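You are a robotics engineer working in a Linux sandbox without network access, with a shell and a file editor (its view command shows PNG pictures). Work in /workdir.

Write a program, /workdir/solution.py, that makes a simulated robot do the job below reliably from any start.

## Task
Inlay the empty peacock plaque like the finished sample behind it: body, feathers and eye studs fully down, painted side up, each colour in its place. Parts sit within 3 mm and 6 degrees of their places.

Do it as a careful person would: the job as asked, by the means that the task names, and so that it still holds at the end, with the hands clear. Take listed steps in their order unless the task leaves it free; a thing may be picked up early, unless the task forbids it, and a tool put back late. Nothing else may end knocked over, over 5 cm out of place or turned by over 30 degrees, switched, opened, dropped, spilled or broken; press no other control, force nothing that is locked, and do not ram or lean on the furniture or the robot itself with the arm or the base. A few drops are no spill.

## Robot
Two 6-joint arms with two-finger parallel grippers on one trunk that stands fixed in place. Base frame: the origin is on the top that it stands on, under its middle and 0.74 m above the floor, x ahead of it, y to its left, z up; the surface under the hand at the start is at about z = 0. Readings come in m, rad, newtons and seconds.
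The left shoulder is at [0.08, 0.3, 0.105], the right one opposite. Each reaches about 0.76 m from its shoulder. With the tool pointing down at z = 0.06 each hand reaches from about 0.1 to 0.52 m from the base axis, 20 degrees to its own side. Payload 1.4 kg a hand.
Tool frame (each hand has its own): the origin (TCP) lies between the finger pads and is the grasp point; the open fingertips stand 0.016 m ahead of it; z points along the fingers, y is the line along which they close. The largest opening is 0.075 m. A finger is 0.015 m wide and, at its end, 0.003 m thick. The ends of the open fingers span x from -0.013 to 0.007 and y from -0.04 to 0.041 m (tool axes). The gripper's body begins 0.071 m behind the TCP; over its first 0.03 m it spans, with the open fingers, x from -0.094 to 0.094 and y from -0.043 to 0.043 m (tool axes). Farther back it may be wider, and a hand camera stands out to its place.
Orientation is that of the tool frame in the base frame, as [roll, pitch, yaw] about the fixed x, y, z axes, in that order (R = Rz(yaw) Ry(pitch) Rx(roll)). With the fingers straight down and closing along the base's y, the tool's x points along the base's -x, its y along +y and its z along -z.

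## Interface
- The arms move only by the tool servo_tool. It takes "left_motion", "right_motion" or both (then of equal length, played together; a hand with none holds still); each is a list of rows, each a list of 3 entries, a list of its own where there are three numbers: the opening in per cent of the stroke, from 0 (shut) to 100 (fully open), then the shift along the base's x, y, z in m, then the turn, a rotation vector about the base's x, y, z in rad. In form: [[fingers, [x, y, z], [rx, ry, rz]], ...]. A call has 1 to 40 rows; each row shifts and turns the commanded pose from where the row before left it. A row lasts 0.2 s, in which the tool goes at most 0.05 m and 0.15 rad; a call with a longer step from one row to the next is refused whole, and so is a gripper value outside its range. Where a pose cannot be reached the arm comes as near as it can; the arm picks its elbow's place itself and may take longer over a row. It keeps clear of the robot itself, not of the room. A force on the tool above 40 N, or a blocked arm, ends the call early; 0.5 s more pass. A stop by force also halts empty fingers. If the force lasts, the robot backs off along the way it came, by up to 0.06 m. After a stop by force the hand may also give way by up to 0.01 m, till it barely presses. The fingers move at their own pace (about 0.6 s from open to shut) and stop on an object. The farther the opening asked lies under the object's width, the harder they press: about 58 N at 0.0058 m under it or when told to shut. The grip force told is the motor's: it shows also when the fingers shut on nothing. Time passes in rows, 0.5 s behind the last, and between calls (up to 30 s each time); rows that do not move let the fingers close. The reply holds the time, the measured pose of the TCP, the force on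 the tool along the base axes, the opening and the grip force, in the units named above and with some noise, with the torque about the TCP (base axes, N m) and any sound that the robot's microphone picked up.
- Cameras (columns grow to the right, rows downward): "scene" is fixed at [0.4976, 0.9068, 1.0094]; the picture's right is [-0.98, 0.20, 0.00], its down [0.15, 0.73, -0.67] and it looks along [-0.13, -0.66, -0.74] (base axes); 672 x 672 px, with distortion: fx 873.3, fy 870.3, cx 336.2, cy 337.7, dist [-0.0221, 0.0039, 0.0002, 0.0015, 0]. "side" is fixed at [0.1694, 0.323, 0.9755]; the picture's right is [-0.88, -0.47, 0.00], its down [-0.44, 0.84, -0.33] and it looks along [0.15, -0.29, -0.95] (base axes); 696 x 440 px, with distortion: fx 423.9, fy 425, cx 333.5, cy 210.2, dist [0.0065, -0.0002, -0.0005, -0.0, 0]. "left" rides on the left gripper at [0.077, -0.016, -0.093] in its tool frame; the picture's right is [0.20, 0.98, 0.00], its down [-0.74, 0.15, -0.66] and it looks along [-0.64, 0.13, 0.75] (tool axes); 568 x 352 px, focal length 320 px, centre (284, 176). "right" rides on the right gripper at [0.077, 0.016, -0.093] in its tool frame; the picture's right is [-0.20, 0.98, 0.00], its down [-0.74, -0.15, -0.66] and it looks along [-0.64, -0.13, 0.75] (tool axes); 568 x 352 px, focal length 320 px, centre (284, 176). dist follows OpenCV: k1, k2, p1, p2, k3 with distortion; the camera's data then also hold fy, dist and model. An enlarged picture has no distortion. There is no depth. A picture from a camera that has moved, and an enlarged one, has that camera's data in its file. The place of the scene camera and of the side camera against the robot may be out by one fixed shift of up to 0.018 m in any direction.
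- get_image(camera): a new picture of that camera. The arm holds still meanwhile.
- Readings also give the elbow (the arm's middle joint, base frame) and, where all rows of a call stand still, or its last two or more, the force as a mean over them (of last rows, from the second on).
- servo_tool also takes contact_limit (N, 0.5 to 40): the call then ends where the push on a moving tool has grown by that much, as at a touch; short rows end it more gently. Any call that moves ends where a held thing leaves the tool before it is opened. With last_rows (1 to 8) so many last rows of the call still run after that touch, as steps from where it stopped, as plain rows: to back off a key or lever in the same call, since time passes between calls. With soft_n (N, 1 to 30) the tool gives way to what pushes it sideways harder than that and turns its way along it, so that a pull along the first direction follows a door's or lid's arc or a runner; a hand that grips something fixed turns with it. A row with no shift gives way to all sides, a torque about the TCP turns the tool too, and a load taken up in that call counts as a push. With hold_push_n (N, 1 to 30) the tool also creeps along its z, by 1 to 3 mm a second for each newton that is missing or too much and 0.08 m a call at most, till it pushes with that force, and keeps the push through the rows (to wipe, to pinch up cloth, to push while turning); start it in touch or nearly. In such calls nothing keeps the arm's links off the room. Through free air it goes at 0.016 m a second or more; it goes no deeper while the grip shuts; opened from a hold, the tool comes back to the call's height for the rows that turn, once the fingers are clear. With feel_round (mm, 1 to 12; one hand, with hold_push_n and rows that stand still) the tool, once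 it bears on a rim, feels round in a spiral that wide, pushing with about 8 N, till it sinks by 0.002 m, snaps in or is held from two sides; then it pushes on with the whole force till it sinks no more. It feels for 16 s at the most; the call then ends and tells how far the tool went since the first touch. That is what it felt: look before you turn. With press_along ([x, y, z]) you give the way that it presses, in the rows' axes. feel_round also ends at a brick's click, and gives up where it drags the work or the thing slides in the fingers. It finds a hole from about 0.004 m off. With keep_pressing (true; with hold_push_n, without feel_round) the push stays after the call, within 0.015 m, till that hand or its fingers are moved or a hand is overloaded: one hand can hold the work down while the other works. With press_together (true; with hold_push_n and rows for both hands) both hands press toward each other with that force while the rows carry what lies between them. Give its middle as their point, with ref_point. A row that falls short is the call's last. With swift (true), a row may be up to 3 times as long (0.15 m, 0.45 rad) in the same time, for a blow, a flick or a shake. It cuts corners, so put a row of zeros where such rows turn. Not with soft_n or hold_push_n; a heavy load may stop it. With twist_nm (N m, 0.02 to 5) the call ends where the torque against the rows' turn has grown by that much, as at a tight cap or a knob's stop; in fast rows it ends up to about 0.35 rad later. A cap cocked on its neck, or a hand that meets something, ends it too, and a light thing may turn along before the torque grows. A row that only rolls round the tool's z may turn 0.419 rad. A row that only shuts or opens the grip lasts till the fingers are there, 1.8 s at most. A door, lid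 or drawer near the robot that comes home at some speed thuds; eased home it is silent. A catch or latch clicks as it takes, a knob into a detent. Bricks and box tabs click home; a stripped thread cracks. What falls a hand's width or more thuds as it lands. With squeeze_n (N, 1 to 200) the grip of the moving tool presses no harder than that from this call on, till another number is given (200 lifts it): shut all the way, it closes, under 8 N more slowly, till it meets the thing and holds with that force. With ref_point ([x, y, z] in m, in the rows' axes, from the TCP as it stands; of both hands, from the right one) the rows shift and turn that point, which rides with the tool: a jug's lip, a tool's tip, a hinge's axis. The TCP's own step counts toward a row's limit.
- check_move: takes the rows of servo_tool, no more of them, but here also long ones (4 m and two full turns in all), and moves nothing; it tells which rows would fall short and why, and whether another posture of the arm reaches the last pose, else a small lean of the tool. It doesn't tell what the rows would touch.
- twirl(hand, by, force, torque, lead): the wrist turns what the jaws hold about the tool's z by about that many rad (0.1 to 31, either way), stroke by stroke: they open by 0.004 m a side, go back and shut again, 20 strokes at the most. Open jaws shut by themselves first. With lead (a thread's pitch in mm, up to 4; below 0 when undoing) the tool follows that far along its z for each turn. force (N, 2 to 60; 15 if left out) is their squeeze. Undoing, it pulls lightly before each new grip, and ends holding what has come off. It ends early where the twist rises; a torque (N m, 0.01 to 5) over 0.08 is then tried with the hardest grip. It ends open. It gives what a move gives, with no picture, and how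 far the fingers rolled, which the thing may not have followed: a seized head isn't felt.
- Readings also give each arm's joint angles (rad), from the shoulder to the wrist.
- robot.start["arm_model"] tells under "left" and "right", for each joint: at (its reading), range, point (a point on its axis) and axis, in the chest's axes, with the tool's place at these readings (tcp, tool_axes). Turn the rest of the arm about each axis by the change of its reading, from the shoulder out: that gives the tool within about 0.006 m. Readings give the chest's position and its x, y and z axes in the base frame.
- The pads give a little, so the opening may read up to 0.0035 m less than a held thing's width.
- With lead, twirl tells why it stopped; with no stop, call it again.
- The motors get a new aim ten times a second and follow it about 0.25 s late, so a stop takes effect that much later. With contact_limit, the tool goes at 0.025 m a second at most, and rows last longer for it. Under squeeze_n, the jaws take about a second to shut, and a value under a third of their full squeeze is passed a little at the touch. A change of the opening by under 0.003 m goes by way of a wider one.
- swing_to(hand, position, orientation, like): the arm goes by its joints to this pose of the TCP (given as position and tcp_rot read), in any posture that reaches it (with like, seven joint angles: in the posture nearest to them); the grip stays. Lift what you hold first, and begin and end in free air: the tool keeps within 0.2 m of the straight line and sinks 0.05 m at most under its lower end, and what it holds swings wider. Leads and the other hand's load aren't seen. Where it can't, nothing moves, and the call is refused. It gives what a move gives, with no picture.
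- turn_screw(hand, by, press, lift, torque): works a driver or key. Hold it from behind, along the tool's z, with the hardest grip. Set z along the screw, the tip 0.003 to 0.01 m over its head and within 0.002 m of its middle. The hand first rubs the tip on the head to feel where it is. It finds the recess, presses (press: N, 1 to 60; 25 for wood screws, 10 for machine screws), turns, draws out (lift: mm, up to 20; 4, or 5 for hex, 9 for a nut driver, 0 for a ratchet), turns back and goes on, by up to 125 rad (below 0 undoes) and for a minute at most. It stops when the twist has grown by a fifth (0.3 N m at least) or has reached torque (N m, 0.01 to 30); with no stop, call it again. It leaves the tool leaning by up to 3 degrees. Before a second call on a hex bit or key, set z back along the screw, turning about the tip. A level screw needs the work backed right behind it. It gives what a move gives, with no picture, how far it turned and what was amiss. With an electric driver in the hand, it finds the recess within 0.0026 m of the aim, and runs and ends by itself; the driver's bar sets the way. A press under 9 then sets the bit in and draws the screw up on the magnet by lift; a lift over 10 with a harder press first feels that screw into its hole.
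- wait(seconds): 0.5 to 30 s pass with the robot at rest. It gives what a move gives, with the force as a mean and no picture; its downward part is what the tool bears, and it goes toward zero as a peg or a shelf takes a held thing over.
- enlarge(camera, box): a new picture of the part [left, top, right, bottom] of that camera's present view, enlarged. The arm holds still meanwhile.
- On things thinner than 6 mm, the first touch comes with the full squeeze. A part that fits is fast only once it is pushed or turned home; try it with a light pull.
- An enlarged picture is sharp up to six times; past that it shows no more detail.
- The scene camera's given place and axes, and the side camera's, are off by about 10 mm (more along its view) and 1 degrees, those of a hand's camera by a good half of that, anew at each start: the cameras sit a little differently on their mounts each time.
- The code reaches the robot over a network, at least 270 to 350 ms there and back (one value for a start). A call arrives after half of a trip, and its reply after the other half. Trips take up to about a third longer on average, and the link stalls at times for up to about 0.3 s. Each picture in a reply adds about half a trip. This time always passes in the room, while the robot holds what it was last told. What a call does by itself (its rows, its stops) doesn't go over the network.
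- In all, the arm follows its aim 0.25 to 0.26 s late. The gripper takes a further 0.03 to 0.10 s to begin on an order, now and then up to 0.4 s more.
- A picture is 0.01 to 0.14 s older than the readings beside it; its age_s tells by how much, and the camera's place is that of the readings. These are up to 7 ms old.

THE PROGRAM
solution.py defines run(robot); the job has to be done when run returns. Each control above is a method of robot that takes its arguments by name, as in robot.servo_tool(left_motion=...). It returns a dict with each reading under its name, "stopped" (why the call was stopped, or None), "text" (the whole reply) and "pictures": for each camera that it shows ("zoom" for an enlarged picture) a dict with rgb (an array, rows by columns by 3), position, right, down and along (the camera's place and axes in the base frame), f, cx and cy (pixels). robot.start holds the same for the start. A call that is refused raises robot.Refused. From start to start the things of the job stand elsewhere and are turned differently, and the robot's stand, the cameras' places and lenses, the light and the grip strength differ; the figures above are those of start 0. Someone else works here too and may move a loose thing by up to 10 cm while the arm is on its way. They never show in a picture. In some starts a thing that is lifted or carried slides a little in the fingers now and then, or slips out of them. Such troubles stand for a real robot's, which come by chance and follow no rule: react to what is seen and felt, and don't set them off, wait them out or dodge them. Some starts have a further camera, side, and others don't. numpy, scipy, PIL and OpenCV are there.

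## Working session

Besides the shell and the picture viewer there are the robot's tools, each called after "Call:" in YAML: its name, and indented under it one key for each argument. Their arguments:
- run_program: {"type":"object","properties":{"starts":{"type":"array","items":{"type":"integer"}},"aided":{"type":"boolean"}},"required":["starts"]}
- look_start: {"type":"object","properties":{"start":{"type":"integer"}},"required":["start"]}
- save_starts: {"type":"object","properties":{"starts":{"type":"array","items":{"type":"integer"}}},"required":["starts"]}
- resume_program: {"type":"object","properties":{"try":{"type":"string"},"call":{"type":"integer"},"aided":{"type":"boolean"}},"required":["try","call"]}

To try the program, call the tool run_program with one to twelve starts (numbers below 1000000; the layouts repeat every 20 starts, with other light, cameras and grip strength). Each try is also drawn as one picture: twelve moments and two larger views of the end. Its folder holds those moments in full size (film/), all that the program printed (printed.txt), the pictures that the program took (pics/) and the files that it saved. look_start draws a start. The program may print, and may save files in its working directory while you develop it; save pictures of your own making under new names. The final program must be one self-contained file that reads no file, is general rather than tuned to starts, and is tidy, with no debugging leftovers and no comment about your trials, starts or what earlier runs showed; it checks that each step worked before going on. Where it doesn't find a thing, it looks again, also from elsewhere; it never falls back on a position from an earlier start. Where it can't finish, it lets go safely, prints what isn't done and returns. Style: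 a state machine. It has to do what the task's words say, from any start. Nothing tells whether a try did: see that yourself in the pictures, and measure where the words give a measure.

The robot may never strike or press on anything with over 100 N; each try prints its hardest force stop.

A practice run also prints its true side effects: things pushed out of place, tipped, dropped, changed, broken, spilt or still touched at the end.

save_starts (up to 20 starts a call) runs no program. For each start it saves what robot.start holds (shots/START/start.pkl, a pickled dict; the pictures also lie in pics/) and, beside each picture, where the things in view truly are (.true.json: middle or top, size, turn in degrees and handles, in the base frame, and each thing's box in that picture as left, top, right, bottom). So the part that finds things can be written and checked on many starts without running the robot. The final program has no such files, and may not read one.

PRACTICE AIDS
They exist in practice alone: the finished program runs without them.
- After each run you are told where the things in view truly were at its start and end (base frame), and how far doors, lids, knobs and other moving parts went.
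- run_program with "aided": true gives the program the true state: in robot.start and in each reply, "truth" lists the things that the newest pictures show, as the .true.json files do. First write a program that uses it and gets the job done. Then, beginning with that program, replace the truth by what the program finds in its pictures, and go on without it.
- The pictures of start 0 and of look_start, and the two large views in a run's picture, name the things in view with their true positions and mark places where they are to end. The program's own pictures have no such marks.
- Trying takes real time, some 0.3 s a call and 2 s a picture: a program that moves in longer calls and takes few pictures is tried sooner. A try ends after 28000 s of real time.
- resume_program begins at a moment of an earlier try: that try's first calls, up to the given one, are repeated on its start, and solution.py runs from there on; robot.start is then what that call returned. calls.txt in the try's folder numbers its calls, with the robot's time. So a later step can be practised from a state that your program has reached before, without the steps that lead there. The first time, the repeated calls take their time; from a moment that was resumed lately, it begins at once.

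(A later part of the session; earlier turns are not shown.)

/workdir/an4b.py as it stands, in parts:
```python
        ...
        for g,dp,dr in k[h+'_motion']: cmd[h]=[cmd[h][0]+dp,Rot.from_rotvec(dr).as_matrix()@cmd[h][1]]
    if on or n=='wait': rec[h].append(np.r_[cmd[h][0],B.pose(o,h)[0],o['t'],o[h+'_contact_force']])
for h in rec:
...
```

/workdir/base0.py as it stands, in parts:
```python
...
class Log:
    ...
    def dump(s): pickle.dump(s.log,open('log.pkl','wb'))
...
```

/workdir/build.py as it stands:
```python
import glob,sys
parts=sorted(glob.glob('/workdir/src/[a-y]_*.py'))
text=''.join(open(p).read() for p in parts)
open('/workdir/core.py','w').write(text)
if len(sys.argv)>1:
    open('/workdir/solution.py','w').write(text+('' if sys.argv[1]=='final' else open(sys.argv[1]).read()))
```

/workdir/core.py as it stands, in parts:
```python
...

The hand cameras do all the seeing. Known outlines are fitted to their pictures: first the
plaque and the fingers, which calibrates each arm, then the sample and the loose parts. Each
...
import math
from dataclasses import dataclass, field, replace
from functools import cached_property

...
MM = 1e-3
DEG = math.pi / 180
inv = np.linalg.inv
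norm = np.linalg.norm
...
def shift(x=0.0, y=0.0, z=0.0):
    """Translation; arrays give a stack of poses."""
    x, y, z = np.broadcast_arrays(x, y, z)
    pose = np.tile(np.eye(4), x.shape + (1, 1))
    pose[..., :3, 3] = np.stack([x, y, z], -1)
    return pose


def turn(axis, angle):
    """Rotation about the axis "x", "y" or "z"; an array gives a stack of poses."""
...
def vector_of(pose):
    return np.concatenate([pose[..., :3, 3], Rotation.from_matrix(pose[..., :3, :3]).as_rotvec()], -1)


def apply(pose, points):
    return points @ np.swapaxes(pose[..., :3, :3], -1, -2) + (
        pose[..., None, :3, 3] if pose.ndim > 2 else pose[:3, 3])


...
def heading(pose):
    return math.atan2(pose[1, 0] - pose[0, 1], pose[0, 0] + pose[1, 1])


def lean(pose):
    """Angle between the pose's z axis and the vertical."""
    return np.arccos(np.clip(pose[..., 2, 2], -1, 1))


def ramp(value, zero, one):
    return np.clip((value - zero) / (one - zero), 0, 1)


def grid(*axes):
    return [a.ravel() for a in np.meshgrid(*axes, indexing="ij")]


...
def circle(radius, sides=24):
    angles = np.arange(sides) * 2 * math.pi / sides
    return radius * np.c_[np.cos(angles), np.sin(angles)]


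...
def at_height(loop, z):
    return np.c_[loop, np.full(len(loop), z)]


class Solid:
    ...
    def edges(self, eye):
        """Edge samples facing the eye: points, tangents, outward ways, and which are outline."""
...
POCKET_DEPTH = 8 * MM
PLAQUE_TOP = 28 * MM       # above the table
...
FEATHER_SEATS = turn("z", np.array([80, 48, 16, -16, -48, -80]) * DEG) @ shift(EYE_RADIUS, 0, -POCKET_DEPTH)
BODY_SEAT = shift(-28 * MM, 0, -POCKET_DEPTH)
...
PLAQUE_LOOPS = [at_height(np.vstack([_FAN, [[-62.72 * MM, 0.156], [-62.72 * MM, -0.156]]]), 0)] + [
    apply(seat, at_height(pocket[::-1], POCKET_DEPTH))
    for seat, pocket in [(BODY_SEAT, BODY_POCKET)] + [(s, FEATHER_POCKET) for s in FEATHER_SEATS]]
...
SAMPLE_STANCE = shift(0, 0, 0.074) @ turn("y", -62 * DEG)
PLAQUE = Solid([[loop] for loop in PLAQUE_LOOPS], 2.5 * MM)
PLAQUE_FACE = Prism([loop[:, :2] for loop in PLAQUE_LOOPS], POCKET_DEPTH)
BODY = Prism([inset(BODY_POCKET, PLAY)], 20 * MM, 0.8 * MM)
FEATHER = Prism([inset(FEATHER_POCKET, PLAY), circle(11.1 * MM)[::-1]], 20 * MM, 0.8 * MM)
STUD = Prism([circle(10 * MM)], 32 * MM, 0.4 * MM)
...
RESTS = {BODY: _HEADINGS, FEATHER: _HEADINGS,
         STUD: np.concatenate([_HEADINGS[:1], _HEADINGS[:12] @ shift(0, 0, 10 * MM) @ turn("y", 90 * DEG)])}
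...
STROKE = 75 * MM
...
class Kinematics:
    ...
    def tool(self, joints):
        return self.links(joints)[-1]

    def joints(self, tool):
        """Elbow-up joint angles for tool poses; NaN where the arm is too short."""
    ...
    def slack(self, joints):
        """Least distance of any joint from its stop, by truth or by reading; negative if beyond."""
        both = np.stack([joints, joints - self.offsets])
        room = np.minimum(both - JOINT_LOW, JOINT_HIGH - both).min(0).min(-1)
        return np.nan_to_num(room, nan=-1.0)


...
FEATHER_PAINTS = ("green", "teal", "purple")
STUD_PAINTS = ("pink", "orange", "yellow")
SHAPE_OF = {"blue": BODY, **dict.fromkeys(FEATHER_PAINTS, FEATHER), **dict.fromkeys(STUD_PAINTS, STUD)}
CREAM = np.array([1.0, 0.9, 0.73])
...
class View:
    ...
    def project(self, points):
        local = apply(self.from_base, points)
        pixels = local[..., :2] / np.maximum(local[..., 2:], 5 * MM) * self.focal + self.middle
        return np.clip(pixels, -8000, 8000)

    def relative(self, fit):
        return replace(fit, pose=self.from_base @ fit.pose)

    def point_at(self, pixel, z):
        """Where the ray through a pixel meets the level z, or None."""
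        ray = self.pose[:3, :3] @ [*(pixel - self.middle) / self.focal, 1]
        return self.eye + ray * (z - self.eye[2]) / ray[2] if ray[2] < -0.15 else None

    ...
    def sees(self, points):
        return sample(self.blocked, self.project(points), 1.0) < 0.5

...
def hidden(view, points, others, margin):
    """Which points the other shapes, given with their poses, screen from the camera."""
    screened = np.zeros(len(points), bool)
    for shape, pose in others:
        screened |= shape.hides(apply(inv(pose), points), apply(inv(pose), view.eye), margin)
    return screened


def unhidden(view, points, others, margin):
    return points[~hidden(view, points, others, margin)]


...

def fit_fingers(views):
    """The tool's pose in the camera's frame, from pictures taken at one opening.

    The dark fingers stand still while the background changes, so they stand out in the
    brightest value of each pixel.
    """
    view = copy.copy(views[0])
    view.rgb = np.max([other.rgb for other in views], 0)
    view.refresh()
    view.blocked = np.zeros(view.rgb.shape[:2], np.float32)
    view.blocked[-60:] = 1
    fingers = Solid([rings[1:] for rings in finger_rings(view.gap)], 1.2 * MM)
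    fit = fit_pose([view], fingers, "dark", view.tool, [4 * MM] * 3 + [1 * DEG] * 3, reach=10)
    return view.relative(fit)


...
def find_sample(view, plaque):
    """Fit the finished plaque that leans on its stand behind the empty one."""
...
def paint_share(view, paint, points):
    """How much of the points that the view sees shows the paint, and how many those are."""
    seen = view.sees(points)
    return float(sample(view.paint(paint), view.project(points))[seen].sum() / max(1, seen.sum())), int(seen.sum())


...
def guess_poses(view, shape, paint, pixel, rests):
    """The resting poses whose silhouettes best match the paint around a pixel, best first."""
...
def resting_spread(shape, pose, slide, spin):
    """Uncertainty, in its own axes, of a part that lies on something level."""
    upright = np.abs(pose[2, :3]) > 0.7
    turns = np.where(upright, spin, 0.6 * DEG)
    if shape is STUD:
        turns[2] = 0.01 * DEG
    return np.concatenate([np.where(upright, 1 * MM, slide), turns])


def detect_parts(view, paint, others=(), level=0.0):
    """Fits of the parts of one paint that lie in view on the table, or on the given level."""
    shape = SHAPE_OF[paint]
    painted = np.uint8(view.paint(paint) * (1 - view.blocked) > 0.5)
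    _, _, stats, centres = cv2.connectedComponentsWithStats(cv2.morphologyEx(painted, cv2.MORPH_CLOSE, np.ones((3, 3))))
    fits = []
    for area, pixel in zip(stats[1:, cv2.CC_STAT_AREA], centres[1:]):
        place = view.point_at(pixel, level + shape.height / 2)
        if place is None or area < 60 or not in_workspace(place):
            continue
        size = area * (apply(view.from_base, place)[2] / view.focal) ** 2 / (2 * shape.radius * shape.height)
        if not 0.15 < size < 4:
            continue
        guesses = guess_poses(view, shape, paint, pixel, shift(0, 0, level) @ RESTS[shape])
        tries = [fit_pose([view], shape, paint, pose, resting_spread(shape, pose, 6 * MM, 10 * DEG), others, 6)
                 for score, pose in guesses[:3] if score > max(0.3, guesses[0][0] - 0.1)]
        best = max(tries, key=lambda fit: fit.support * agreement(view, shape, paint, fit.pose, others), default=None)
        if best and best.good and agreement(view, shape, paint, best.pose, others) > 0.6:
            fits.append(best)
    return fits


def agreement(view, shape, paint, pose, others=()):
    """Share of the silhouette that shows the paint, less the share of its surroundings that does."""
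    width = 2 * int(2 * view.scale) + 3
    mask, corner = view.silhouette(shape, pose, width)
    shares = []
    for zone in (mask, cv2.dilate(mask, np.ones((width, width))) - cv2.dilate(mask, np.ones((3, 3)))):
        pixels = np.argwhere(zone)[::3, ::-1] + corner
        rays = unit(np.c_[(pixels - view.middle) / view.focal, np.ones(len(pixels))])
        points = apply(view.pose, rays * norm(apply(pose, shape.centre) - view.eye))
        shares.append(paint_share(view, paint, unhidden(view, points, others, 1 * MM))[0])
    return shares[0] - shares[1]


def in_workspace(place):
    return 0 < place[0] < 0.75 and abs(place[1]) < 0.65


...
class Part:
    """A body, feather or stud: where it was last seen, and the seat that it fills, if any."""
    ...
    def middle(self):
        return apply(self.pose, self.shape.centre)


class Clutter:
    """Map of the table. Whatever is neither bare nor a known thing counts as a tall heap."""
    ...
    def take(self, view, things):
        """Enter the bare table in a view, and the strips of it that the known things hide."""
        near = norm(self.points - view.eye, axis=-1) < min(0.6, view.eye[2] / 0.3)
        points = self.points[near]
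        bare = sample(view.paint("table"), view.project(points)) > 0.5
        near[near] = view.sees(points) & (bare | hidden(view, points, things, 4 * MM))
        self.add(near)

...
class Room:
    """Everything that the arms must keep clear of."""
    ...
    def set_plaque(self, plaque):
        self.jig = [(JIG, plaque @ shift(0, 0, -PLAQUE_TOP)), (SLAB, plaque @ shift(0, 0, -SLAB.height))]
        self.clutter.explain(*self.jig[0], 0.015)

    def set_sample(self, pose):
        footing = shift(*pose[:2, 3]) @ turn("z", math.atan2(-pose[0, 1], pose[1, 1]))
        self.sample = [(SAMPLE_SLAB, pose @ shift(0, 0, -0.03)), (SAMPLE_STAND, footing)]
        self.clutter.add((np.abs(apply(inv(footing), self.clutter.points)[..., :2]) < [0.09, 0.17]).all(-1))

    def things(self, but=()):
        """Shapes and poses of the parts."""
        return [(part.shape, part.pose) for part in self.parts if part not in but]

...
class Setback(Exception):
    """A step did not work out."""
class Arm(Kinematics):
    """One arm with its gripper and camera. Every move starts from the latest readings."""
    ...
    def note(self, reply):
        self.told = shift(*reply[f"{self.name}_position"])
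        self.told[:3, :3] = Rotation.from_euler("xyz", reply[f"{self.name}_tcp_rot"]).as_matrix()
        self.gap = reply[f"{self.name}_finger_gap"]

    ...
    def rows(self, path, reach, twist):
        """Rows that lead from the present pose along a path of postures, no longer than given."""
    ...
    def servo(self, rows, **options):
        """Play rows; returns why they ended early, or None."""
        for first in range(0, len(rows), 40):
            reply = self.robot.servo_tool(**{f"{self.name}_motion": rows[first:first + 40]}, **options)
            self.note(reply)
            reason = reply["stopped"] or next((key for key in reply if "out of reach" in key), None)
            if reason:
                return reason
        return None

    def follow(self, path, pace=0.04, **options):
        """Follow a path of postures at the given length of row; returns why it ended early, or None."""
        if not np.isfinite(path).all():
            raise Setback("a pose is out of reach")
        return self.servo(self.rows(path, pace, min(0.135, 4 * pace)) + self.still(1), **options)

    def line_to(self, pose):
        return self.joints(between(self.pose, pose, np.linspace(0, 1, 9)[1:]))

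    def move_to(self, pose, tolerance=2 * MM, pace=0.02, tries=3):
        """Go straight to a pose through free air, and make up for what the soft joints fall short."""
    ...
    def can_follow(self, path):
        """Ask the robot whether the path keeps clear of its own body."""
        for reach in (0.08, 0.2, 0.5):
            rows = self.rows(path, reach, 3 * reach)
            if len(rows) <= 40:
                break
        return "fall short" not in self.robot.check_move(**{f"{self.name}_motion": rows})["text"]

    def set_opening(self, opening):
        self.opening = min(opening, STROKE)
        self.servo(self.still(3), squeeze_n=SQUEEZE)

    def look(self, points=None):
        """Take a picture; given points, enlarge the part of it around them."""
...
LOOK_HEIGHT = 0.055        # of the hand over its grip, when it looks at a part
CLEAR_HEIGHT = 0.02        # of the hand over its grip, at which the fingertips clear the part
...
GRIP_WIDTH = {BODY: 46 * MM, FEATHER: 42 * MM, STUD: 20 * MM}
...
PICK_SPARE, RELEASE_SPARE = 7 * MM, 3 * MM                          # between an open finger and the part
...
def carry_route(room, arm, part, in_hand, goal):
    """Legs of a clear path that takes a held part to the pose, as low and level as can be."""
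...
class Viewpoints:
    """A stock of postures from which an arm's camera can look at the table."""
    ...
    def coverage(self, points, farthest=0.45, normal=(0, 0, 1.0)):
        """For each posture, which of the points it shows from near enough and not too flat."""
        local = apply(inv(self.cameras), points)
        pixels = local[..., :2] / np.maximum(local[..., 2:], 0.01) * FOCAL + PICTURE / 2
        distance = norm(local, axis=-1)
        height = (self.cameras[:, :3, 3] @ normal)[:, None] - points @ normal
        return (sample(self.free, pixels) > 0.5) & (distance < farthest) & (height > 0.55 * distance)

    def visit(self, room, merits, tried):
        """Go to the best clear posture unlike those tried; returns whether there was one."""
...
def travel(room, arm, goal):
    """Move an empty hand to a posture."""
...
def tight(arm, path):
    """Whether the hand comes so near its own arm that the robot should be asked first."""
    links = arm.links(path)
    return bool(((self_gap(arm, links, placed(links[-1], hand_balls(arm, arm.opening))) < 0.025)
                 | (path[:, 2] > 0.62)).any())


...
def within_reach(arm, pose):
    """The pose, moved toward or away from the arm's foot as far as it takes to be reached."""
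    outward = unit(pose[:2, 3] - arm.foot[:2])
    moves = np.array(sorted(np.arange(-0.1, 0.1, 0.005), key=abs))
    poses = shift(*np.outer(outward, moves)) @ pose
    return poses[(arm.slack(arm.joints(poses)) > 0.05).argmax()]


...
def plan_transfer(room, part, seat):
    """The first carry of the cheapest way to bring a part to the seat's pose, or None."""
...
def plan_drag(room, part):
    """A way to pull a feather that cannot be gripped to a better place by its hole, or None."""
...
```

```bash
cd /workdir && cat > src/h_job.py <<'EOF'


# ------------------------------------------------------------------------------- the job

class State(Enum):
    FIND_PLAQUE = auto()
    CALIBRATE = auto()
    READ_SAMPLE = auto()
    SURVEY = auto()
    CHOOSE = auto()
    APPROACH = auto()
    DRAG = auto()
    GRIP = auto()
    CARRY = auto()
    SET_DOWN = auto()
    ALIGN = auto()
    INSERT = auto()
    RELEASE = auto()
    CHECK = auto()
    SEARCH = auto()
    RECOVER = auto()
    INSPECT = auto()
    FINISH = auto()


@dataclass(eq=False)
class Seat:
    """A place in the plaque, the paint that belongs there, and for a stud the feather's seat."""

    name: str
    paint: str
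    place: np.ndarray
    host: "Seat" = None
    part: Part = None

    @property
    def depth(self):
        return FEATHER.height if self.host else POCKET_DEPTH


IN_HAND_SPREAD = np.array([2.5 * MM, 0.6 * MM, 2.5 * MM, 1.5 * DEG, 4 * DEG, 3 * DEG])     # in the tool's axes
LANDMARK_SPREAD = np.array([3 * MM, 3 * MM, 2 * MM, 0.6 * DEG, 0.6 * DEG, 1.5 * DEG])
MOST_SETBACKS = 40


class Job:
    """The state machine. Each state is a method that returns the next state."""

    def __init__(self, robot):
        self.arms = [Arm(robot, "left", 1), Arm(robot, "right", -1)]
        self.arms[0].partner, self.arms[1].partner = self.arms[::-1]
        self.viewpoints = {arm: Viewpoints(arm) for arm in self.arms}
        self.room = Room(self.arms)
        self.plaque = shift(0.32, 0.08, PLAQUE_TOP)
        self.seats = []
        self.arm = self.arms[0]
        self.part = self.seat = self.transfer = self.in_hand = None
        self.setbacks = self.surveys = 0

    def run(self):
        state = State.FIND_PLAQUE
        while state:
            state = self.step(state)

    def step(self, state):
        try:
            return getattr(self, state.name.lower())()
        except Setback as setback:
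            print(f"{state.name.lower()}: {setback}")
            self.setbacks += 1
            if state is State.FINISH:
                return None
            return State.RECOVER if self.seats and self.setbacks <= MOST_SETBACKS else State.FINISH

    # Helpers shared by the states.

    def park(self, arm):
        if np.abs(arm.posture - arm.parked).max() > 0.15:
            travel(self.room, arm, arm.parked)

    def use(self, arm):
        self.park(arm.partner)
        self.arm = arm

    def look_from(self, arm, merits, tried):
        """A view from the best of the arm's viewpoints not yet tried, or None."""
        self.use(arm)
        arm.opening = STROKE
        return arm.look() if self.viewpoints[arm].visit(self.room, merits, tried) else None

    def looks_at(self, points, most, farthest=0.45):
        """Views from either arm that between them show the points, until all have been shown."""
        cover = {arm: self.viewpoints[arm].coverage(points, farthest) for arm in self.arms}
        tried = {arm: [] for arm in self.arms}
        unseen = np.ones(len(points), bool)
        for _ in range(most):
            merits = {arm: cover[arm][:, unseen].sum(1) * (1 if arm is self.arm else 0.6) for arm in cover}
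            arm = max(merits, key=lambda arm: merits[arm].max(), default=None)
            if arm is None or merits[arm].max() <= 0.015 * len(points):
                return
            view = self.look_from(arm, merits[arm], tried[arm])
            if view is None:
                del cover[arm]
                continue
            unseen &= ~(view.sees(points) & (norm(points - view.eye, axis=1) < farthest + 0.03))
            yield view

    def screens(self, but=()):
        """Everything known that can hide a part."""
        face = self.plaque @ shift(0, 0, -POCKET_DEPTH)
        return [self.room.jig[0], (PLAQUE_FACE, face)] + self.room.sample + self.room.things(but)

    def observe(self, view):
        """Bring the loose parts and the map of the table up to date with a view."""
        room = self.room
        held = [self.part] if self.in_hand is not None else []
        for part in [part for part in room.parts if part.seat is None and part not in held]:
            if is_gone(view, part, self.screens([part])):
                room.parts.remove(part)
        for paint in SHAPE_OF:
            for fit in detect_parts(view, paint, self.screens()):
                found = Part(paint, fit.pose, fit.count)
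                twin = next((part for part in room.parts if part not in held and part.seat is None
                             and norm(part.middle - found.middle) < 0.02), None)
                if twin is None:
                    room.parts.append(found)
                elif fit.count > 0.7 * twin.quality:
                    twin.paint, twin.pose, twin.quality = paint, fit.pose, fit.count
        room.clutter.take(view, self.screens())

    def missing(self):
        """Paints of which fewer parts are known than the plaque needs."""
        return Counter(seat.paint for seat in self.seats) - Counter(part.paint for part in self.room.parts)

    def seat_pose(self, seat):
        return seat.host.part.pose if seat.host else self.plaque @ seat.place

    def sight_seat(self, view, seat, others):
        """The seat's pose as this view shows it, from the plaque's edges or the feather's."""
        if seat.host:
            feather = seat.host.part
            fit = fit_pose([view], FEATHER, feather.paint, feather.pose, LANDMARK_SPREAD,
                           self.screens([feather, self.part]) + others, 10)
            return fit.pose if fit.good else None
        fit = fit_pose([view], PLAQUE, "cream", self.plaque, LANDMARK_SPREAD,
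                       self.room.things([self.part]) + others, 10)
        return fit.pose @ seat.place if fit.good else None

    def sight_held(self, view):
        """Measure how the part sits in the fingers; returns its pose."""
        part = self.part
        spread = np.abs(np.kron(np.eye(2), self.in_hand[:3, :3].T)) @ IN_HAND_SPREAD
        if part.shape is STUD:
            spread[5] = 0.01 * DEG
        fit = fit_pose([view], part.shape, part.paint, view.tool @ self.in_hand, spread, (), 10)
        if not fit.good:
            raise Setback("the part in the hand is not recognised")
        self.in_hand = inv(view.tool) @ fit.pose
        return fit.pose

    def surroundings(self, pose):
        """Points that frame an enlarged picture of a stud and the feather under it, else None."""
        if self.part.shape is not STUD:
            return None
        return apply(pose, np.array(grid([-0.028, 0.028], [-0.028, 0.028], [0, STUD.height])).T)

    def rise(self, height):
        self.arm.move_to(within_reach(self.arm, shift(0, 0, height) @ self.arm.pose), 5 * MM)

    # Getting to know the table.

    def find_plaque(self):
        ahead = np.array(grid(np.arange(0.22, 0.47, 0.04), np.arange(-0.12, 0.3, 0.04), [PLAQUE_TOP])).T
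        for arm in self.arms:
            self.park(arm)
        for arm in self.arms:
            merits, tried = self.viewpoints[arm].coverage(ahead, 0.5).sum(1), []
            for _ in range(4):
                view = self.look_from(arm, merits, tried)
                fit = view and find_plaque(view, self.plaque, 0.16)
                if fit and is_plaque(fit):
                    self.plaque = shift(*fit.pose[:2, 3], PLAQUE_TOP) @ turn("z", heading(fit.pose))
                    self.room.set_plaque(self.plaque)
                    return State.CALIBRATE
        raise Setback("the empty plaque is not found")

    def calibrate(self):
        sightings = []
        for arm in (self.arm, self.arm.partner):
            sightings += self.sight_plaque(arm)
        plaque, misses = calibrate(self.arms, sightings, {}, self.plaque)
        sightings = [sighting for sighting, miss in zip(sightings, misses) if miss < 12]
        views = {arm: [view for view, _ in sightings if view.arm is arm] for arm in self.arms}
        if min(map(len, views.values())) < 4:
            raise Setback("the views of the plaque disagree")
        fingers = {arm: fit_fingers(views[arm]) for arm in self.arms}
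        self.plaque, _ = calibrate(self.arms, sightings, {a: fit for a, fit in fingers.items() if fit.good}, plaque)
        self.room.set_plaque(self.plaque)
        for arm in self.arms:
            balance = CREAM / np.median(np.vstack([view.rgb[view.paint("cream") > 0.5] for view in views[arm]]), 0)
            arm.white, arm.calibrated = balance / balance[1], True
        return State.READ_SAMPLE

    def sight_plaque(self, arm):
        """Fits of the plaque from postures that differ as much as they can."""
        stock = self.viewpoints[arm]
        shown = stock.coverage(apply(self.plaque, PLAQUE.points[::20]), 0.42).mean(1)
        merits, sightings, tried = ramp(shown, 0.3 * shown.max(), 0.7 * shown.max()), [], []
        while len(sightings) < 6 and len(tried) < 14:
            novelty = np.min([norm((stock.postures - other) * [1.5, 1.5, 1.5, 1.5, 1.5, 1], axis=1)
                              for other in tried or [arm.parked]], 0)
            view = self.look_from(arm, merits * novelty, tried)
            if view is None:
                break
            fit = find_plaque(view, self.plaque, 0.05)
            if is_plaque(fit):
                sightings.append((view, view.relative(fit)))
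        return sightings

    def read_sample(self):
        pose = self.plaque @ shift(0.28, 0.04) @ SAMPLE_STANCE
        votes = np.zeros((2, len(FEATHER_SEATS), 3))
        unread = np.ones(len(FEATHER_SEATS), bool)
        tried = {arm: [] for arm in self.arms}
        for arm in [self.arm] * 3 + [self.arm.partner] * 4 + [self.arm] * 3:
            eyes = (pose @ FEATHER_SEATS @ shift(0, 0, STUD.height))[unread, :3, 3]
            points = np.vstack([apply(pose, PLAQUE_LOOPS[0]), np.repeat(eyes, 3, 0)])
            view = self.look_from(arm, self.viewpoints[arm].coverage(points, 0.5, pose[:3, 2]).sum(1), tried[arm])
            fit = view and find_sample(view, self.plaque)
            if not fit or not fit.good or fit.count < 150:
                continue
            pose = fit.pose
            self.room.set_sample(pose)
            votes += read_sample(view, pose)
            ranked = np.sort(votes)
            unread = (ranked[..., 2] < 0.5 + 3 * ranked[..., 1]).any(0)
            if not unread.any():
                break
        else:
            raise Setback("the sample's colours cannot be read")
        feathers = [Seat(f"feather {i + 1}", FEATHER_PAINTS[choice], FEATHER_SEATS[i])
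                    for i, choice in enumerate(votes[0].argmax(1))]
        studs = [Seat(f"stud {i + 1}", STUD_PAINTS[choice], FEATHER_SEATS[i], feathers[i])
                 for i, choice in enumerate(votes[1].argmax(1))]
        self.seats = [Seat("body", "blue", BODY_SEAT)] + feathers + studs
        return State.SURVEY

    def survey(self):
        wider = 0.04 * min(self.surveys, 2)
        points = np.array(grid(np.arange(0.11 - wider, 0.65, 0.03), np.arange(-0.42 - wider, 0.5 + wider, 0.03), [0.01])).T
        fixed = self.room.jig + self.room.sample + self.room.robot
        points = points[np.all([shape.distance(apply(inv(pose), points)) > 5 * MM for shape, pose in fixed], 0)]
        self.surveys += 1
        for view in self.looks_at(points, 14, 0.42 - wider):
            self.observe(view)
            if self.surveys > 1 and not self.missing():
                break
        return State.SURVEY if self.missing() and self.surveys < 2 else State.CHOOSE

    # Bringing one part to its seat.

    def choose(self):
        """Take the body, then the feathers, then the studs, each kind in the handiest order."""
        for shape in (BODY, FEATHER, STUD):
            seats = [seat for seat in self.seats if seat.part is None and SHAPE_OF[seat.paint] is shape
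                     and (seat.host is None or seat.host.part)]
            seats.sort(key=lambda seat: (seat is not self.seat, -self.arm.side * seat.place[1, 3]))
            for seat in seats:
                options = []
                for part in self.room.parts:
                    if part.paint == seat.paint and part.seat is None and part.setbacks < 8:
                        transfer = plan_transfer(self.room, part, self.seat_pose(seat))
                        if transfer is None and shape is FEATHER:
                            transfer = plan_drag(self.room, part)
                        if transfer:
                            options.append((transfer.cost + part.setbacks, part, transfer))
                if options:
                    _, self.part, self.transfer = min(options, key=lambda option: option[0])
                    self.seat = seat
                    return State.APPROACH
        return State.SURVEY if self.missing() and self.surveys < 6 else State.INSPECT

    def approach(self):
        """Look at the part from just above the grip."""
        arm, part = self.transfer.arm, self.part
        self.use(arm)
        planned = part.pose
        arm.opening = GRIP_WIDTH[part.shape] + 2 * PICK_SPARE
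        travel(self.room, arm, arm.joints(within_reach(arm, shift(0, 0, LOOK_HEIGHT) @ planned @ self.transfer.grip)))
        view = arm.look()
        self.observe(view)
        spread = resting_spread(part.shape, part.pose, 4 * MM, 5 * DEG)
        fit = fit_pose([view], part.shape, part.paint, part.pose, spread, self.screens([part]), 8)
        if part not in self.room.parts or not fit.good:
            print(f"the {part.paint} part is not where it was")
            return State.SEARCH
        part.pose, part.quality = fit.pose, fit.count
        if norm(apply(fit.pose, part.shape.corners) - apply(planned, part.shape.corners), axis=1).max() > 0.012:
            return State.CHOOSE
        path = arm.line_to(part.pose @ self.transfer.grip)
        if (arm.slack(path) < 0).any() or tight(arm, path) and not arm.can_follow(path):
            arm.refused.append(arm.joints(planned @ self.transfer.grip))
            return State.CHOOSE
        return State.DRAG if self.transfer.kind == "drag" else State.GRIP

    def reach_down(self):
        arm, pose = self.arm, self.part.pose @ self.transfer.grip
        arm.move_to(shift(0, 0, CLEAR_HEIGHT) @ pose, 1.5 * MM)
        reason = arm.follow(arm.line_to(pose), 0.01, contact_limit=15)
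        if reason:
            raise Setback(f"the fingers met something: {reason}")
        arm.move_to(pose, 2 * MM, tries=2) if norm(arm.pose[:3, 3] - pose[:3, 3]) > 2 * MM else None

    def drag(self):
        arm, part = self.arm, self.part
        arm.set_opening(0)
        self.reach_down()
        pull = shift(*(self.transfer.goal - part.pose)[:2, 3])
        arm.follow(arm.line_to(pull @ arm.pose), 0.008)
        part.pose, part.quality = pull @ part.pose, 0
        part.setbacks += 1
        self.rise(CLEAR_HEIGHT)
        self.rise(LOOK_HEIGHT - CLEAR_HEIGHT)
        return State.SEARCH

    def grip(self):
        arm, part = self.arm, self.part
        self.reach_down()
        arm.set_opening(0)
        if abs(arm.gap - GRIP_WIDTH[part.shape] + 3 * MM) > 6 * MM:
            raise Setback("the fingers did not close on the part")
        self.in_hand = inv(arm.pose) @ part.pose
        self.in_hand[1, 3] = inv(self.transfer.grip)[1, 3]
        arm.move_to(shift(0, 0, CLEAR_HEIGHT) @ arm.pose, 5 * MM, 0.01)
        return State.CARRY

    def carry(self):
        arm, transfer = self.arm, self.transfer
        hover = shift(0, 0, 9 * MM + (self.seat.depth if transfer.kind == "seat" else 0)) @ transfer.goal
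        path = carry_route(self.room, arm, self.part, self.in_hand, hover)
        arm.move_to(arm.tool(path[0]), 5 * MM)
        reason = arm.follow(path[1:], 0.025)
        if reason:
            raise Setback(f"the carry was stopped: {reason}")
        arm.move_to(hover @ inv(self.in_hand), 2 * MM, 0.01)
        return State.ALIGN if transfer.kind == "seat" else State.SET_DOWN

    def set_down(self):
        arm = self.arm
        self.sight_held(arm.look())
        arm.move_to(shift(0, 0, 5 * MM) @ self.transfer.goal @ inv(self.in_hand), 1.5 * MM, 0.01)
        arm.follow(arm.line_to(shift(0, 0, -8 * MM) @ arm.pose), 0.003, contact_limit=6)
        self.let_go()
        return State.CHOOSE

    def let_go(self):
        arm, part = self.arm, self.part
        part.pose, part.quality = arm.pose @ self.in_hand, 0
        arm.set_opening(GRIP_WIDTH[part.shape] + 2 * RELEASE_SPARE)
        self.in_hand = None
        arm.move_to(shift(0, 0, CLEAR_HEIGHT) @ arm.pose, 5 * MM, 0.01)
        self.rise(LOOK_HEIGHT - CLEAR_HEIGHT)

    def align(self):
        """Steer the part over its seat by what one picture shows of both."""
        arm, part, seat = self.arm, self.part, self.seat
        for _ in range(9):
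            view = arm.look(self.surroundings(arm.pose @ self.in_hand @ shift(0, 0, -8 * MM)))
            held = self.sight_held(view)
            target = self.sight_seat(view, seat, [(part.shape, held)])
            if target is None:
                raise Setback("the seat is not recognised")
            if part.shape is STUD:
                target = target @ turn("z", heading(inv(target) @ held))
            base = at_height(part.shape.loops[0], 0)
            misses = apply(inv(target) @ held, base) - base
            aside, over = norm(misses[:, :2], axis=1).max(), misses[:, 2].min() - seat.depth
            self.target = target
            if aside < 0.5 * MM and over < 4.5 * MM:
                break
            wanted = target @ shift(0, 0, seat.depth + (2.5 * MM if aside < 4 * MM else 5 * MM))
            arm.move_to(wanted @ inv(held) @ arm.pose, 0.4 * MM, 0.004)
        self.over = over
        return State.INSERT

    def insert(self):
        arm, seat = self.arm, self.seat
        start = arm.pose
        way = self.over + seat.depth
        arm.follow(arm.line_to(shift(0, 0, -way) @ start), 0.002, contact_limit=10)
        left = way - (start[2, 3] - arm.pose[2, 3])
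        print("left to go", left)
        if left > seat.depth - 4 * MM:
            arm.move_to(start, 1 * MM, 0.004)
            self.part.setbacks += 1
            if self.part.setbacks > 5:
                raise Setback("the part does not go in")
            return State.ALIGN
        return State.RELEASE

    def release(self):
        self.let_go()
        return State.CHECK

    def check(self):
        arm, part, seat = self.arm, self.part, self.seat
        view = arm.look(self.surroundings(self.seat_pose(seat)))
        target = self.sight_seat(view, seat, [(part.shape, part.pose)])
        if target is None:
            raise Setback("the seat is not recognised")
        spread = np.array([1 * MM, 1 * MM, 5 * MM, 3 * DEG, 3 * DEG, 1 * DEG])
        fit = fit_pose([view], part.shape, part.paint, target, spread, self.screens([part]), 6)
        error = inv(target) @ fit.pose
        print("seated", vector_of(error) * 1000, fit.support)
        part.pose = self.seat_pose(seat) @ shift(*error[:2, 3]) @ turn("z", heading(error))
        part.seat, seat.part = seat, part
        return State.CHOOSE

    def search(self):
        """Look around the place where the part was last known to be."""
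        part = self.part
        if part in self.room.parts:
            self.room.parts.remove(part)
        points = at_height(np.vstack([circle(radius, 12) for radius in (0.02, 0.06, 0.1, 0.13)]), 0.01)
        for view in self.looks_at(points + [*part.middle[:2], 0], 5, 0.38):
            self.observe(view)
            if part.paint not in self.missing():
                return State.CHOOSE
        return State.SURVEY

    def recover(self):
        return State.FINISH

    def inspect(self):
        return State.FINISH

    def finish(self):
        for seat in self.seats:
            if seat.part is None:
                print(f"not done: the {seat.paint} {seat.name}")
        for arm in self.arms:
            self.park(arm)
        return None


def run(robot):
    Job(robot).run()
EOF
python3 - <<'EOF'
p='/workdir/src/a_geometry.py'; s=open(p).read()
s=s.replace("from dataclasses import dataclass, field, replace\n","from collections import Counter\nfrom dataclasses import dataclass, replace\nfrom enum import Enum, auto\n")
open(p,'w').write(s)
p='/workdir/src/d_finding.py'; s=open(p).read()
s=s.replace('''def fit_fingers(''','''def is_plaque(fit):
    return fit.good and fit.count > 180 and lean(fit.pose) < 12 * DEG and abs(fit.pose[2, 3] - PLAQUE_TOP) < 0.045


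def fit_fingers(''')
a=s.index('def detect_parts'); b=s.index('def agreement')
s=s[:a]+'''def detect_parts(view, paint, others, level=0.0):
    """Fits of the parts of one paint that lie in view on the table, or on the given level."""
    shape = SHAPE_OF[paint]
    painted = np.uint8(view.paint(paint) * (1 - view.blocked) > 0.5)
    _, _, stats, centres = cv2.connectedComponentsWithStats(cv2.morphologyEx(painted, cv2.MORPH_CLOSE, np.ones((3, 3))))
    fits = []
    for area, pixel in zip(stats[1:, cv2.CC_STAT_AREA], centres[1:]):
        place = view.point_at(pixel, level + shape.height / 2)
        if place is None or area < 60 or not in_good_sight(view, place):
            continue
        size = area * (apply(view.from_base, place)[2] / view.focal) ** 2 / (2 * shape.radius * shape.height)
        around = [(other, pose) for other, pose in others
                  if other is not shape or norm(apply(pose, shape.centre) - place) > 0.6 * shape.radius + 0.01]
        if not 0.2 < size < 4 or hidden(view, place[None], around, 0)[0]:
            continue
        guesses = guess_poses(view, shape, paint, pixel, shift(0, 0, level) @ RESTS[shape])
        poses = [pose for score, pose in guesses[:3] if score > max(0.3, guesses[0][0] - 0.1)]
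        poses += [pose for _, pose in guesses[3:] if shape is STUD and lean(pose) < 0.1]
        tries = [fit_pose([view], shape, paint, pose, resting_spread(shape, pose, 6 * MM, 10 * DEG), around, 6)
                 for pose in poses]
        tries = [(agreement(view, shape, paint, fit.pose, around), fit) for fit in tries if fit.good]
        tries = [(share * fit.support + 0.3 * shows_eye(view, shape, fit.pose), fit) for share, fit in tries if share > 0.6]
        if tries:
            fits.append(max(tries, key=lambda pair: pair[0])[1])
    return fits


def shows_eye(view, shape, pose):
    """Whether the blue dot is seen on a stud's top."""
    return shape is STUD and paint_share(view, "blue", apply(pose, at_height(circle(1.2 * MM, 4), STUD.height)))[0] > 0.3


def is_gone(view, part, others):
    """Whether the view shows the part's place well, and none of its paint there."""
    points = part.middle + np.array(grid(*[[-0.012, 0, 0.012]] * 2, [0, part.shape.height / 2])).T
    share, count = paint_share(view, part.paint, unhidden(view, points, others, 2 * MM))
    return in_good_sight(view, part.middle) and count == len(points) and share < 0.06


'''+s[b:]
a=s.index('def in_workspace')
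s=s[:a]+'''def in_good_sight(view, place):
    distance = norm(view.eye - place)
    return 0 < place[0] < 0.72 and abs(place[1]) < 0.62 and distance < min(0.5, (view.eye[2] - place[2]) / 0.3)
'''
s=s.replace("np.where(upright, 1 * MM, slide)","np.where(upright, 1.5 * MM, slide)")
open(p,'w').write(s)
EOF
cat > dev.py <<'EOF'


# ======================= development wrapper (not part of the final program) =======================
import os as _os, time as _time, pickle as _pickle, traceback as _tb, builtins as _bi
np.set_printoptions(precision=1, suppress=True, linewidth=200)
_LOG = open("dev.txt", "w"); _T0 = _time.time(); _S = dict(n=0, t=0.0, view=None, items=[], k=0, job=None, state="")
_os.makedirs("ov", exist_ok=True)
def _log(*a): _bi.print(f"[{_S['n']:4d} {_S['t']:6.1f} {_time.time()-_T0:4.0f}]", *a, file=_LOG, flush=True)
def print(*a):
    _log("PRINT", *a)
    if not str(a[0]).startswith(("left to", "seated")): _bi.print(*a)
def _v6(T): v = vector_of(T); return np.r_[v[:3] * 1e3, v[3:] / DEG]
_NAMES = {id(BODY): "body", id(FEATHER): "feather", id(STUD): "stud", id(PLAQUE): "plaque"}
class _Robot:
    def __init__(s, r): s._r = r; s.start = r.start; s.Refused = r.Refused
    def __getattr__(s, name):
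        def call(**k):
            o = getattr(s._r, name)(**k); _S["n"] += 1; _S["t"] = o.get("t", _S["t"])
            if name == "servo_tool":
                h = "left" if "left_motion" in k else "right"; rows = k[h + "_motion"]
                extra = {a: b for a, b in k.items() if "motion" not in a}
                odd = {a: b for a, b in o.items() if not a.startswith(("left_", "right_", "chest")) and a not in ("t", "text", "pictures", "stopped", "truth")}
                _log("  servo", h[0], len(rows), f"g{rows[0][0]:.0f}", np.sum([r[1] for r in rows], 0) * 1e3, np.sum([r[2] for r in rows], 0) / DEG, "->", np.array(o[h + "_position"]) * 1e3,
                     "F", np.array(o[h + "_contact_force"]), f"gap {o[h + '_finger_gap']*1e3:.1f} {o[h + '_finger_force']:.0f}N", extra or "", o["stopped"] or "", odd or "")
            elif name == "check_move": _log("  check", o["text"][:160])
            if "truth" in o and o["truth"]: _S["truth"] = o["truth"]
            return o
        return call
def _flush():
    v = _S["view"]
    if v is None: return
    im = np.clip(v.rgb * min(2.2, 190 / max(60, np.percentile(v.rgb, 95))), 0, 255).astype("u1"); im = cv2.resize(im, None, fx=1.5, fy=1.5, interpolation=cv2.INTER_CUBIC)
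    for shape, pose, good in _S["items"]:
        for u in (v.project(apply(pose, shape.edges(apply(inv(pose), v.eye))[0])) + .5) * 1.5 - .5:
            if 0 <= u[0] < im.shape[1] - 1 and 0 <= u[1] < im.shape[0] - 1: im[int(round(u[1])), int(round(u[0]))] = (255, 255, 255) if good else (255, 0, 0)
    cv2.putText(im, _S["tag"], (4, 16), 0, .55, (255, 255, 0), 1); cv2.imwrite(f"ov/{_S['vn']:04d}.jpg", im[..., ::-1], [1, 92]); _S["view"] = None
_look = Arm.look
def _look2(self, points=None):
    _flush(); v = _look(self, points); _S.update(view=v, items=[], vn=_S["n"], tag=f"{_S['n']} {_S['state']} {self.name}")
    _log("  look", self.name[0], f"x{v.scale:.1f}", "q", np.round(v.reading / DEG))
    j = _S["job"]
    _pickle.dump(dict(rgb=v.rgb, focal=v.focal, middle=v.middle, reading=v.reading, gap=v.gap, side=self.side, offsets=self.offsets, mount=self.mount, white=self.white, robot=v.robot,
                      calibrated=self.calibrated, plaque=j.plaque, in_hand=j.in_hand, paint=j.part and j.part.paint, truth=_S.get("truth"),
                      parts=[(p.paint, p.pose, p.seat and p.seat.name, p is j.part) for p in j.room.parts]), open(f"ov/{_S['n']:04d}.pkl", "wb"))
    return v
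Arm.look = _look2
_fit = fit_pose
def fit_pose(views, shape, paint, pose, *a, **k):
    f = _fit(views, shape, paint, pose, *a, **k); who = _tb.extract_stack(limit=2)[0].name
    if who != "detect_parts":
        if id(shape) in _NAMES: _S["items"].append((shape, f.pose, f.good))
        _log("    fit", who, paint, _v6(f.pose), "moved", _v6(inv(pose) @ f.pose), f"s{f.support:.2f} n{f.count}")
    return f
_detect = detect_parts
def detect_parts(view, paint, *a, **k):
    F = _detect(view, paint, *a, **k)
    for f in F: _S["items"].append((SHAPE_OF[paint], f.pose, True)); _log("    det", paint, _v6(f.pose), f"s{f.support:.2f} n{f.count}")
    return F
_step = Job.step
def _step2(self, state):
    _S["job"] = self; _S["state"] = state.name; extra = ""
    if state.name == "APPROACH":
        t = self.transfer; extra = f"{self.seat.name} {self.part.paint} at {_v6(self.part.pose)} {t.kind} {t.arm.name} tilt {180-lean(t.grip)/DEG:.0f} cost {t.cost:.1f} goal {_v6(t.goal)}"
    if state.name == "READ_SAMPLE": extra = f"plaque {_v6(self.plaque)} " + " ".join(f"{a.offsets/DEG} {_v6(inv(a.told_mount)@a.mount)}" for a in self.arms)
    if state.name == "SURVEY": extra = " ".join(s.paint for s in self.seats)
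    if state.name == "CHOOSE":
        extra = f"missing {dict(self.missing())} known {len(self.room.parts)}"
        m = np.uint8(self.room.clutter.known) * 100 + np.uint8(self.room.clutter.field > 0) * 100; m = cv2.cvtColor(cv2.resize(m, None, fx=3, fy=3, interpolation=0), cv2.COLOR_GRAY2BGR)
        for sh, po in self.screens() + self.room.robot: cv2.polylines(m, [np.int32((apply(po, at_height(sh.loops[0], 0))[:, :2] - Clutter.CORNER) / Clutter.CELL * 3)], True, (0, 0, 255))
        cv2.imwrite("ov/map.png", m)
    _log("STATE", state.name, extra)
    return _step(self, state)
Job.step = _step2
_run = run
def run(robot):
    try: _run(_Robot(robot))
    except Exception: _log(_tb.format_exc()); _bi.print(_tb.format_exc()[-900:])
    _flush(); _log("END"); _bi.print("calls", _S["n"], "sim", _S["t"], "real", round(_time.time() - _T0))
EOF
python3 build.py dev.py && python3 -m pyflakes core.py 2>/dev/null; python3 -c "import core"
```

```text
(no output)
```

Call:
run_program:
  starts: [3]

```text
start 3: the program ran to its end; ended at 742 s after 435 calls; force stops 0; side effects: pk eye4 is still touched; picture: runs/007_start3/film.png
truly, at the start (base frame, m): peacock body middle [0.607, -0.113, 0.01], turned -86.0 degrees; tail feather middle [0.514, 0.367, 0.01], turned -21.0 degrees; eye stud middle [0.442, -0.145, 0.016], turned -51.0 degrees; tail feather middle [0.34, -0.202, 0.01], turned -163.0 degrees; eye stud middle [0.465, -0.241, 0.016], turned 29.0 degrees; tail feather middle [0.226, 0.329, 0.01], turned -146.0 degrees; eye stud middle [0.522, -0.172, 0.016], turned -61.0 degrees; tail feather middle [0.16, -0.075, 0.01], turned -109.0 degrees; eye stud middle [0.526, -0.24, 0.016], turned -74.0 degrees; tail feather middle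 [0.418, 0.357, 0.01], turned 11.0 degrees; eye stud middle [0.269, -0.305, 0.016], turned -121.0 degrees; tail feather middle [0.321, 0.371, 0.01], turned -21.0 degrees; eye stud middle [0.43, -0.285, 0.016], turned -68.0 degrees; lotus petal middle [0.293, 0.499, 0.053], turned -90.0 degrees; empty peacock plaque middle [0.364, 0.08, 0.02], turned -90.0 degrees; plaque jig middle [0.364, 0.08, 0.009], turned -90.0 degrees
truly, at the end (base frame, m): peacock body middle [0.31, 0.079, 0.03], turned -90.0 degrees; tail feather middle [0.412, 0.052, 0.03], turned -106.0 degrees; eye stud middle [0.442, -0.145, 0.016], turned -51.0 degrees; tail feather middle [0.334, -0.02, 0.03], turned -170.0 degrees; eye stud middle [0.465, -0.241, 0.016], turned 29.0 degrees; tail feather middle [0.413, 0.107, 0.03], turned -74.0 degrees; eye stud middle [0.522, -0.172, 0.016], turned -61.0 degrees; tail feather middle [0.334, 0.178, 0.03], turned -10.0 degrees; eye stud middle [0.526, -0.24, 0.016], turned -74.0 degrees; tail feather middle [0.383, 0.005, 0.03], turned -138.0 degrees; eye stud middle [0.267, -0.426, 0.295], turned -144.0 degrees; tail feather middle [0.383, 0.153, 0.03], turned -42.0 degrees; eye stud middle [0.43, -0.285, 0.016], turned -68.0 degrees; lotus petal middle [0.293, 0.499, 0.053], turned -90.0 degrees; lotus petal middle [0.293, 0.575, 0.053], turned -90.0 degrees; lotus petal middle [0.413, 0.533, 0.053], turned -90.0 degrees
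the teal part is not where it was
set_down: the part in the hand is not recognised
not done: the orange stud 1
not done: the yellow stud 2
not done: the pink stud 3
not done: the yellow stud 4
not done: the orange stud 5
not done: the pink stud 6
calls 435 sim 741.4 real 853
```

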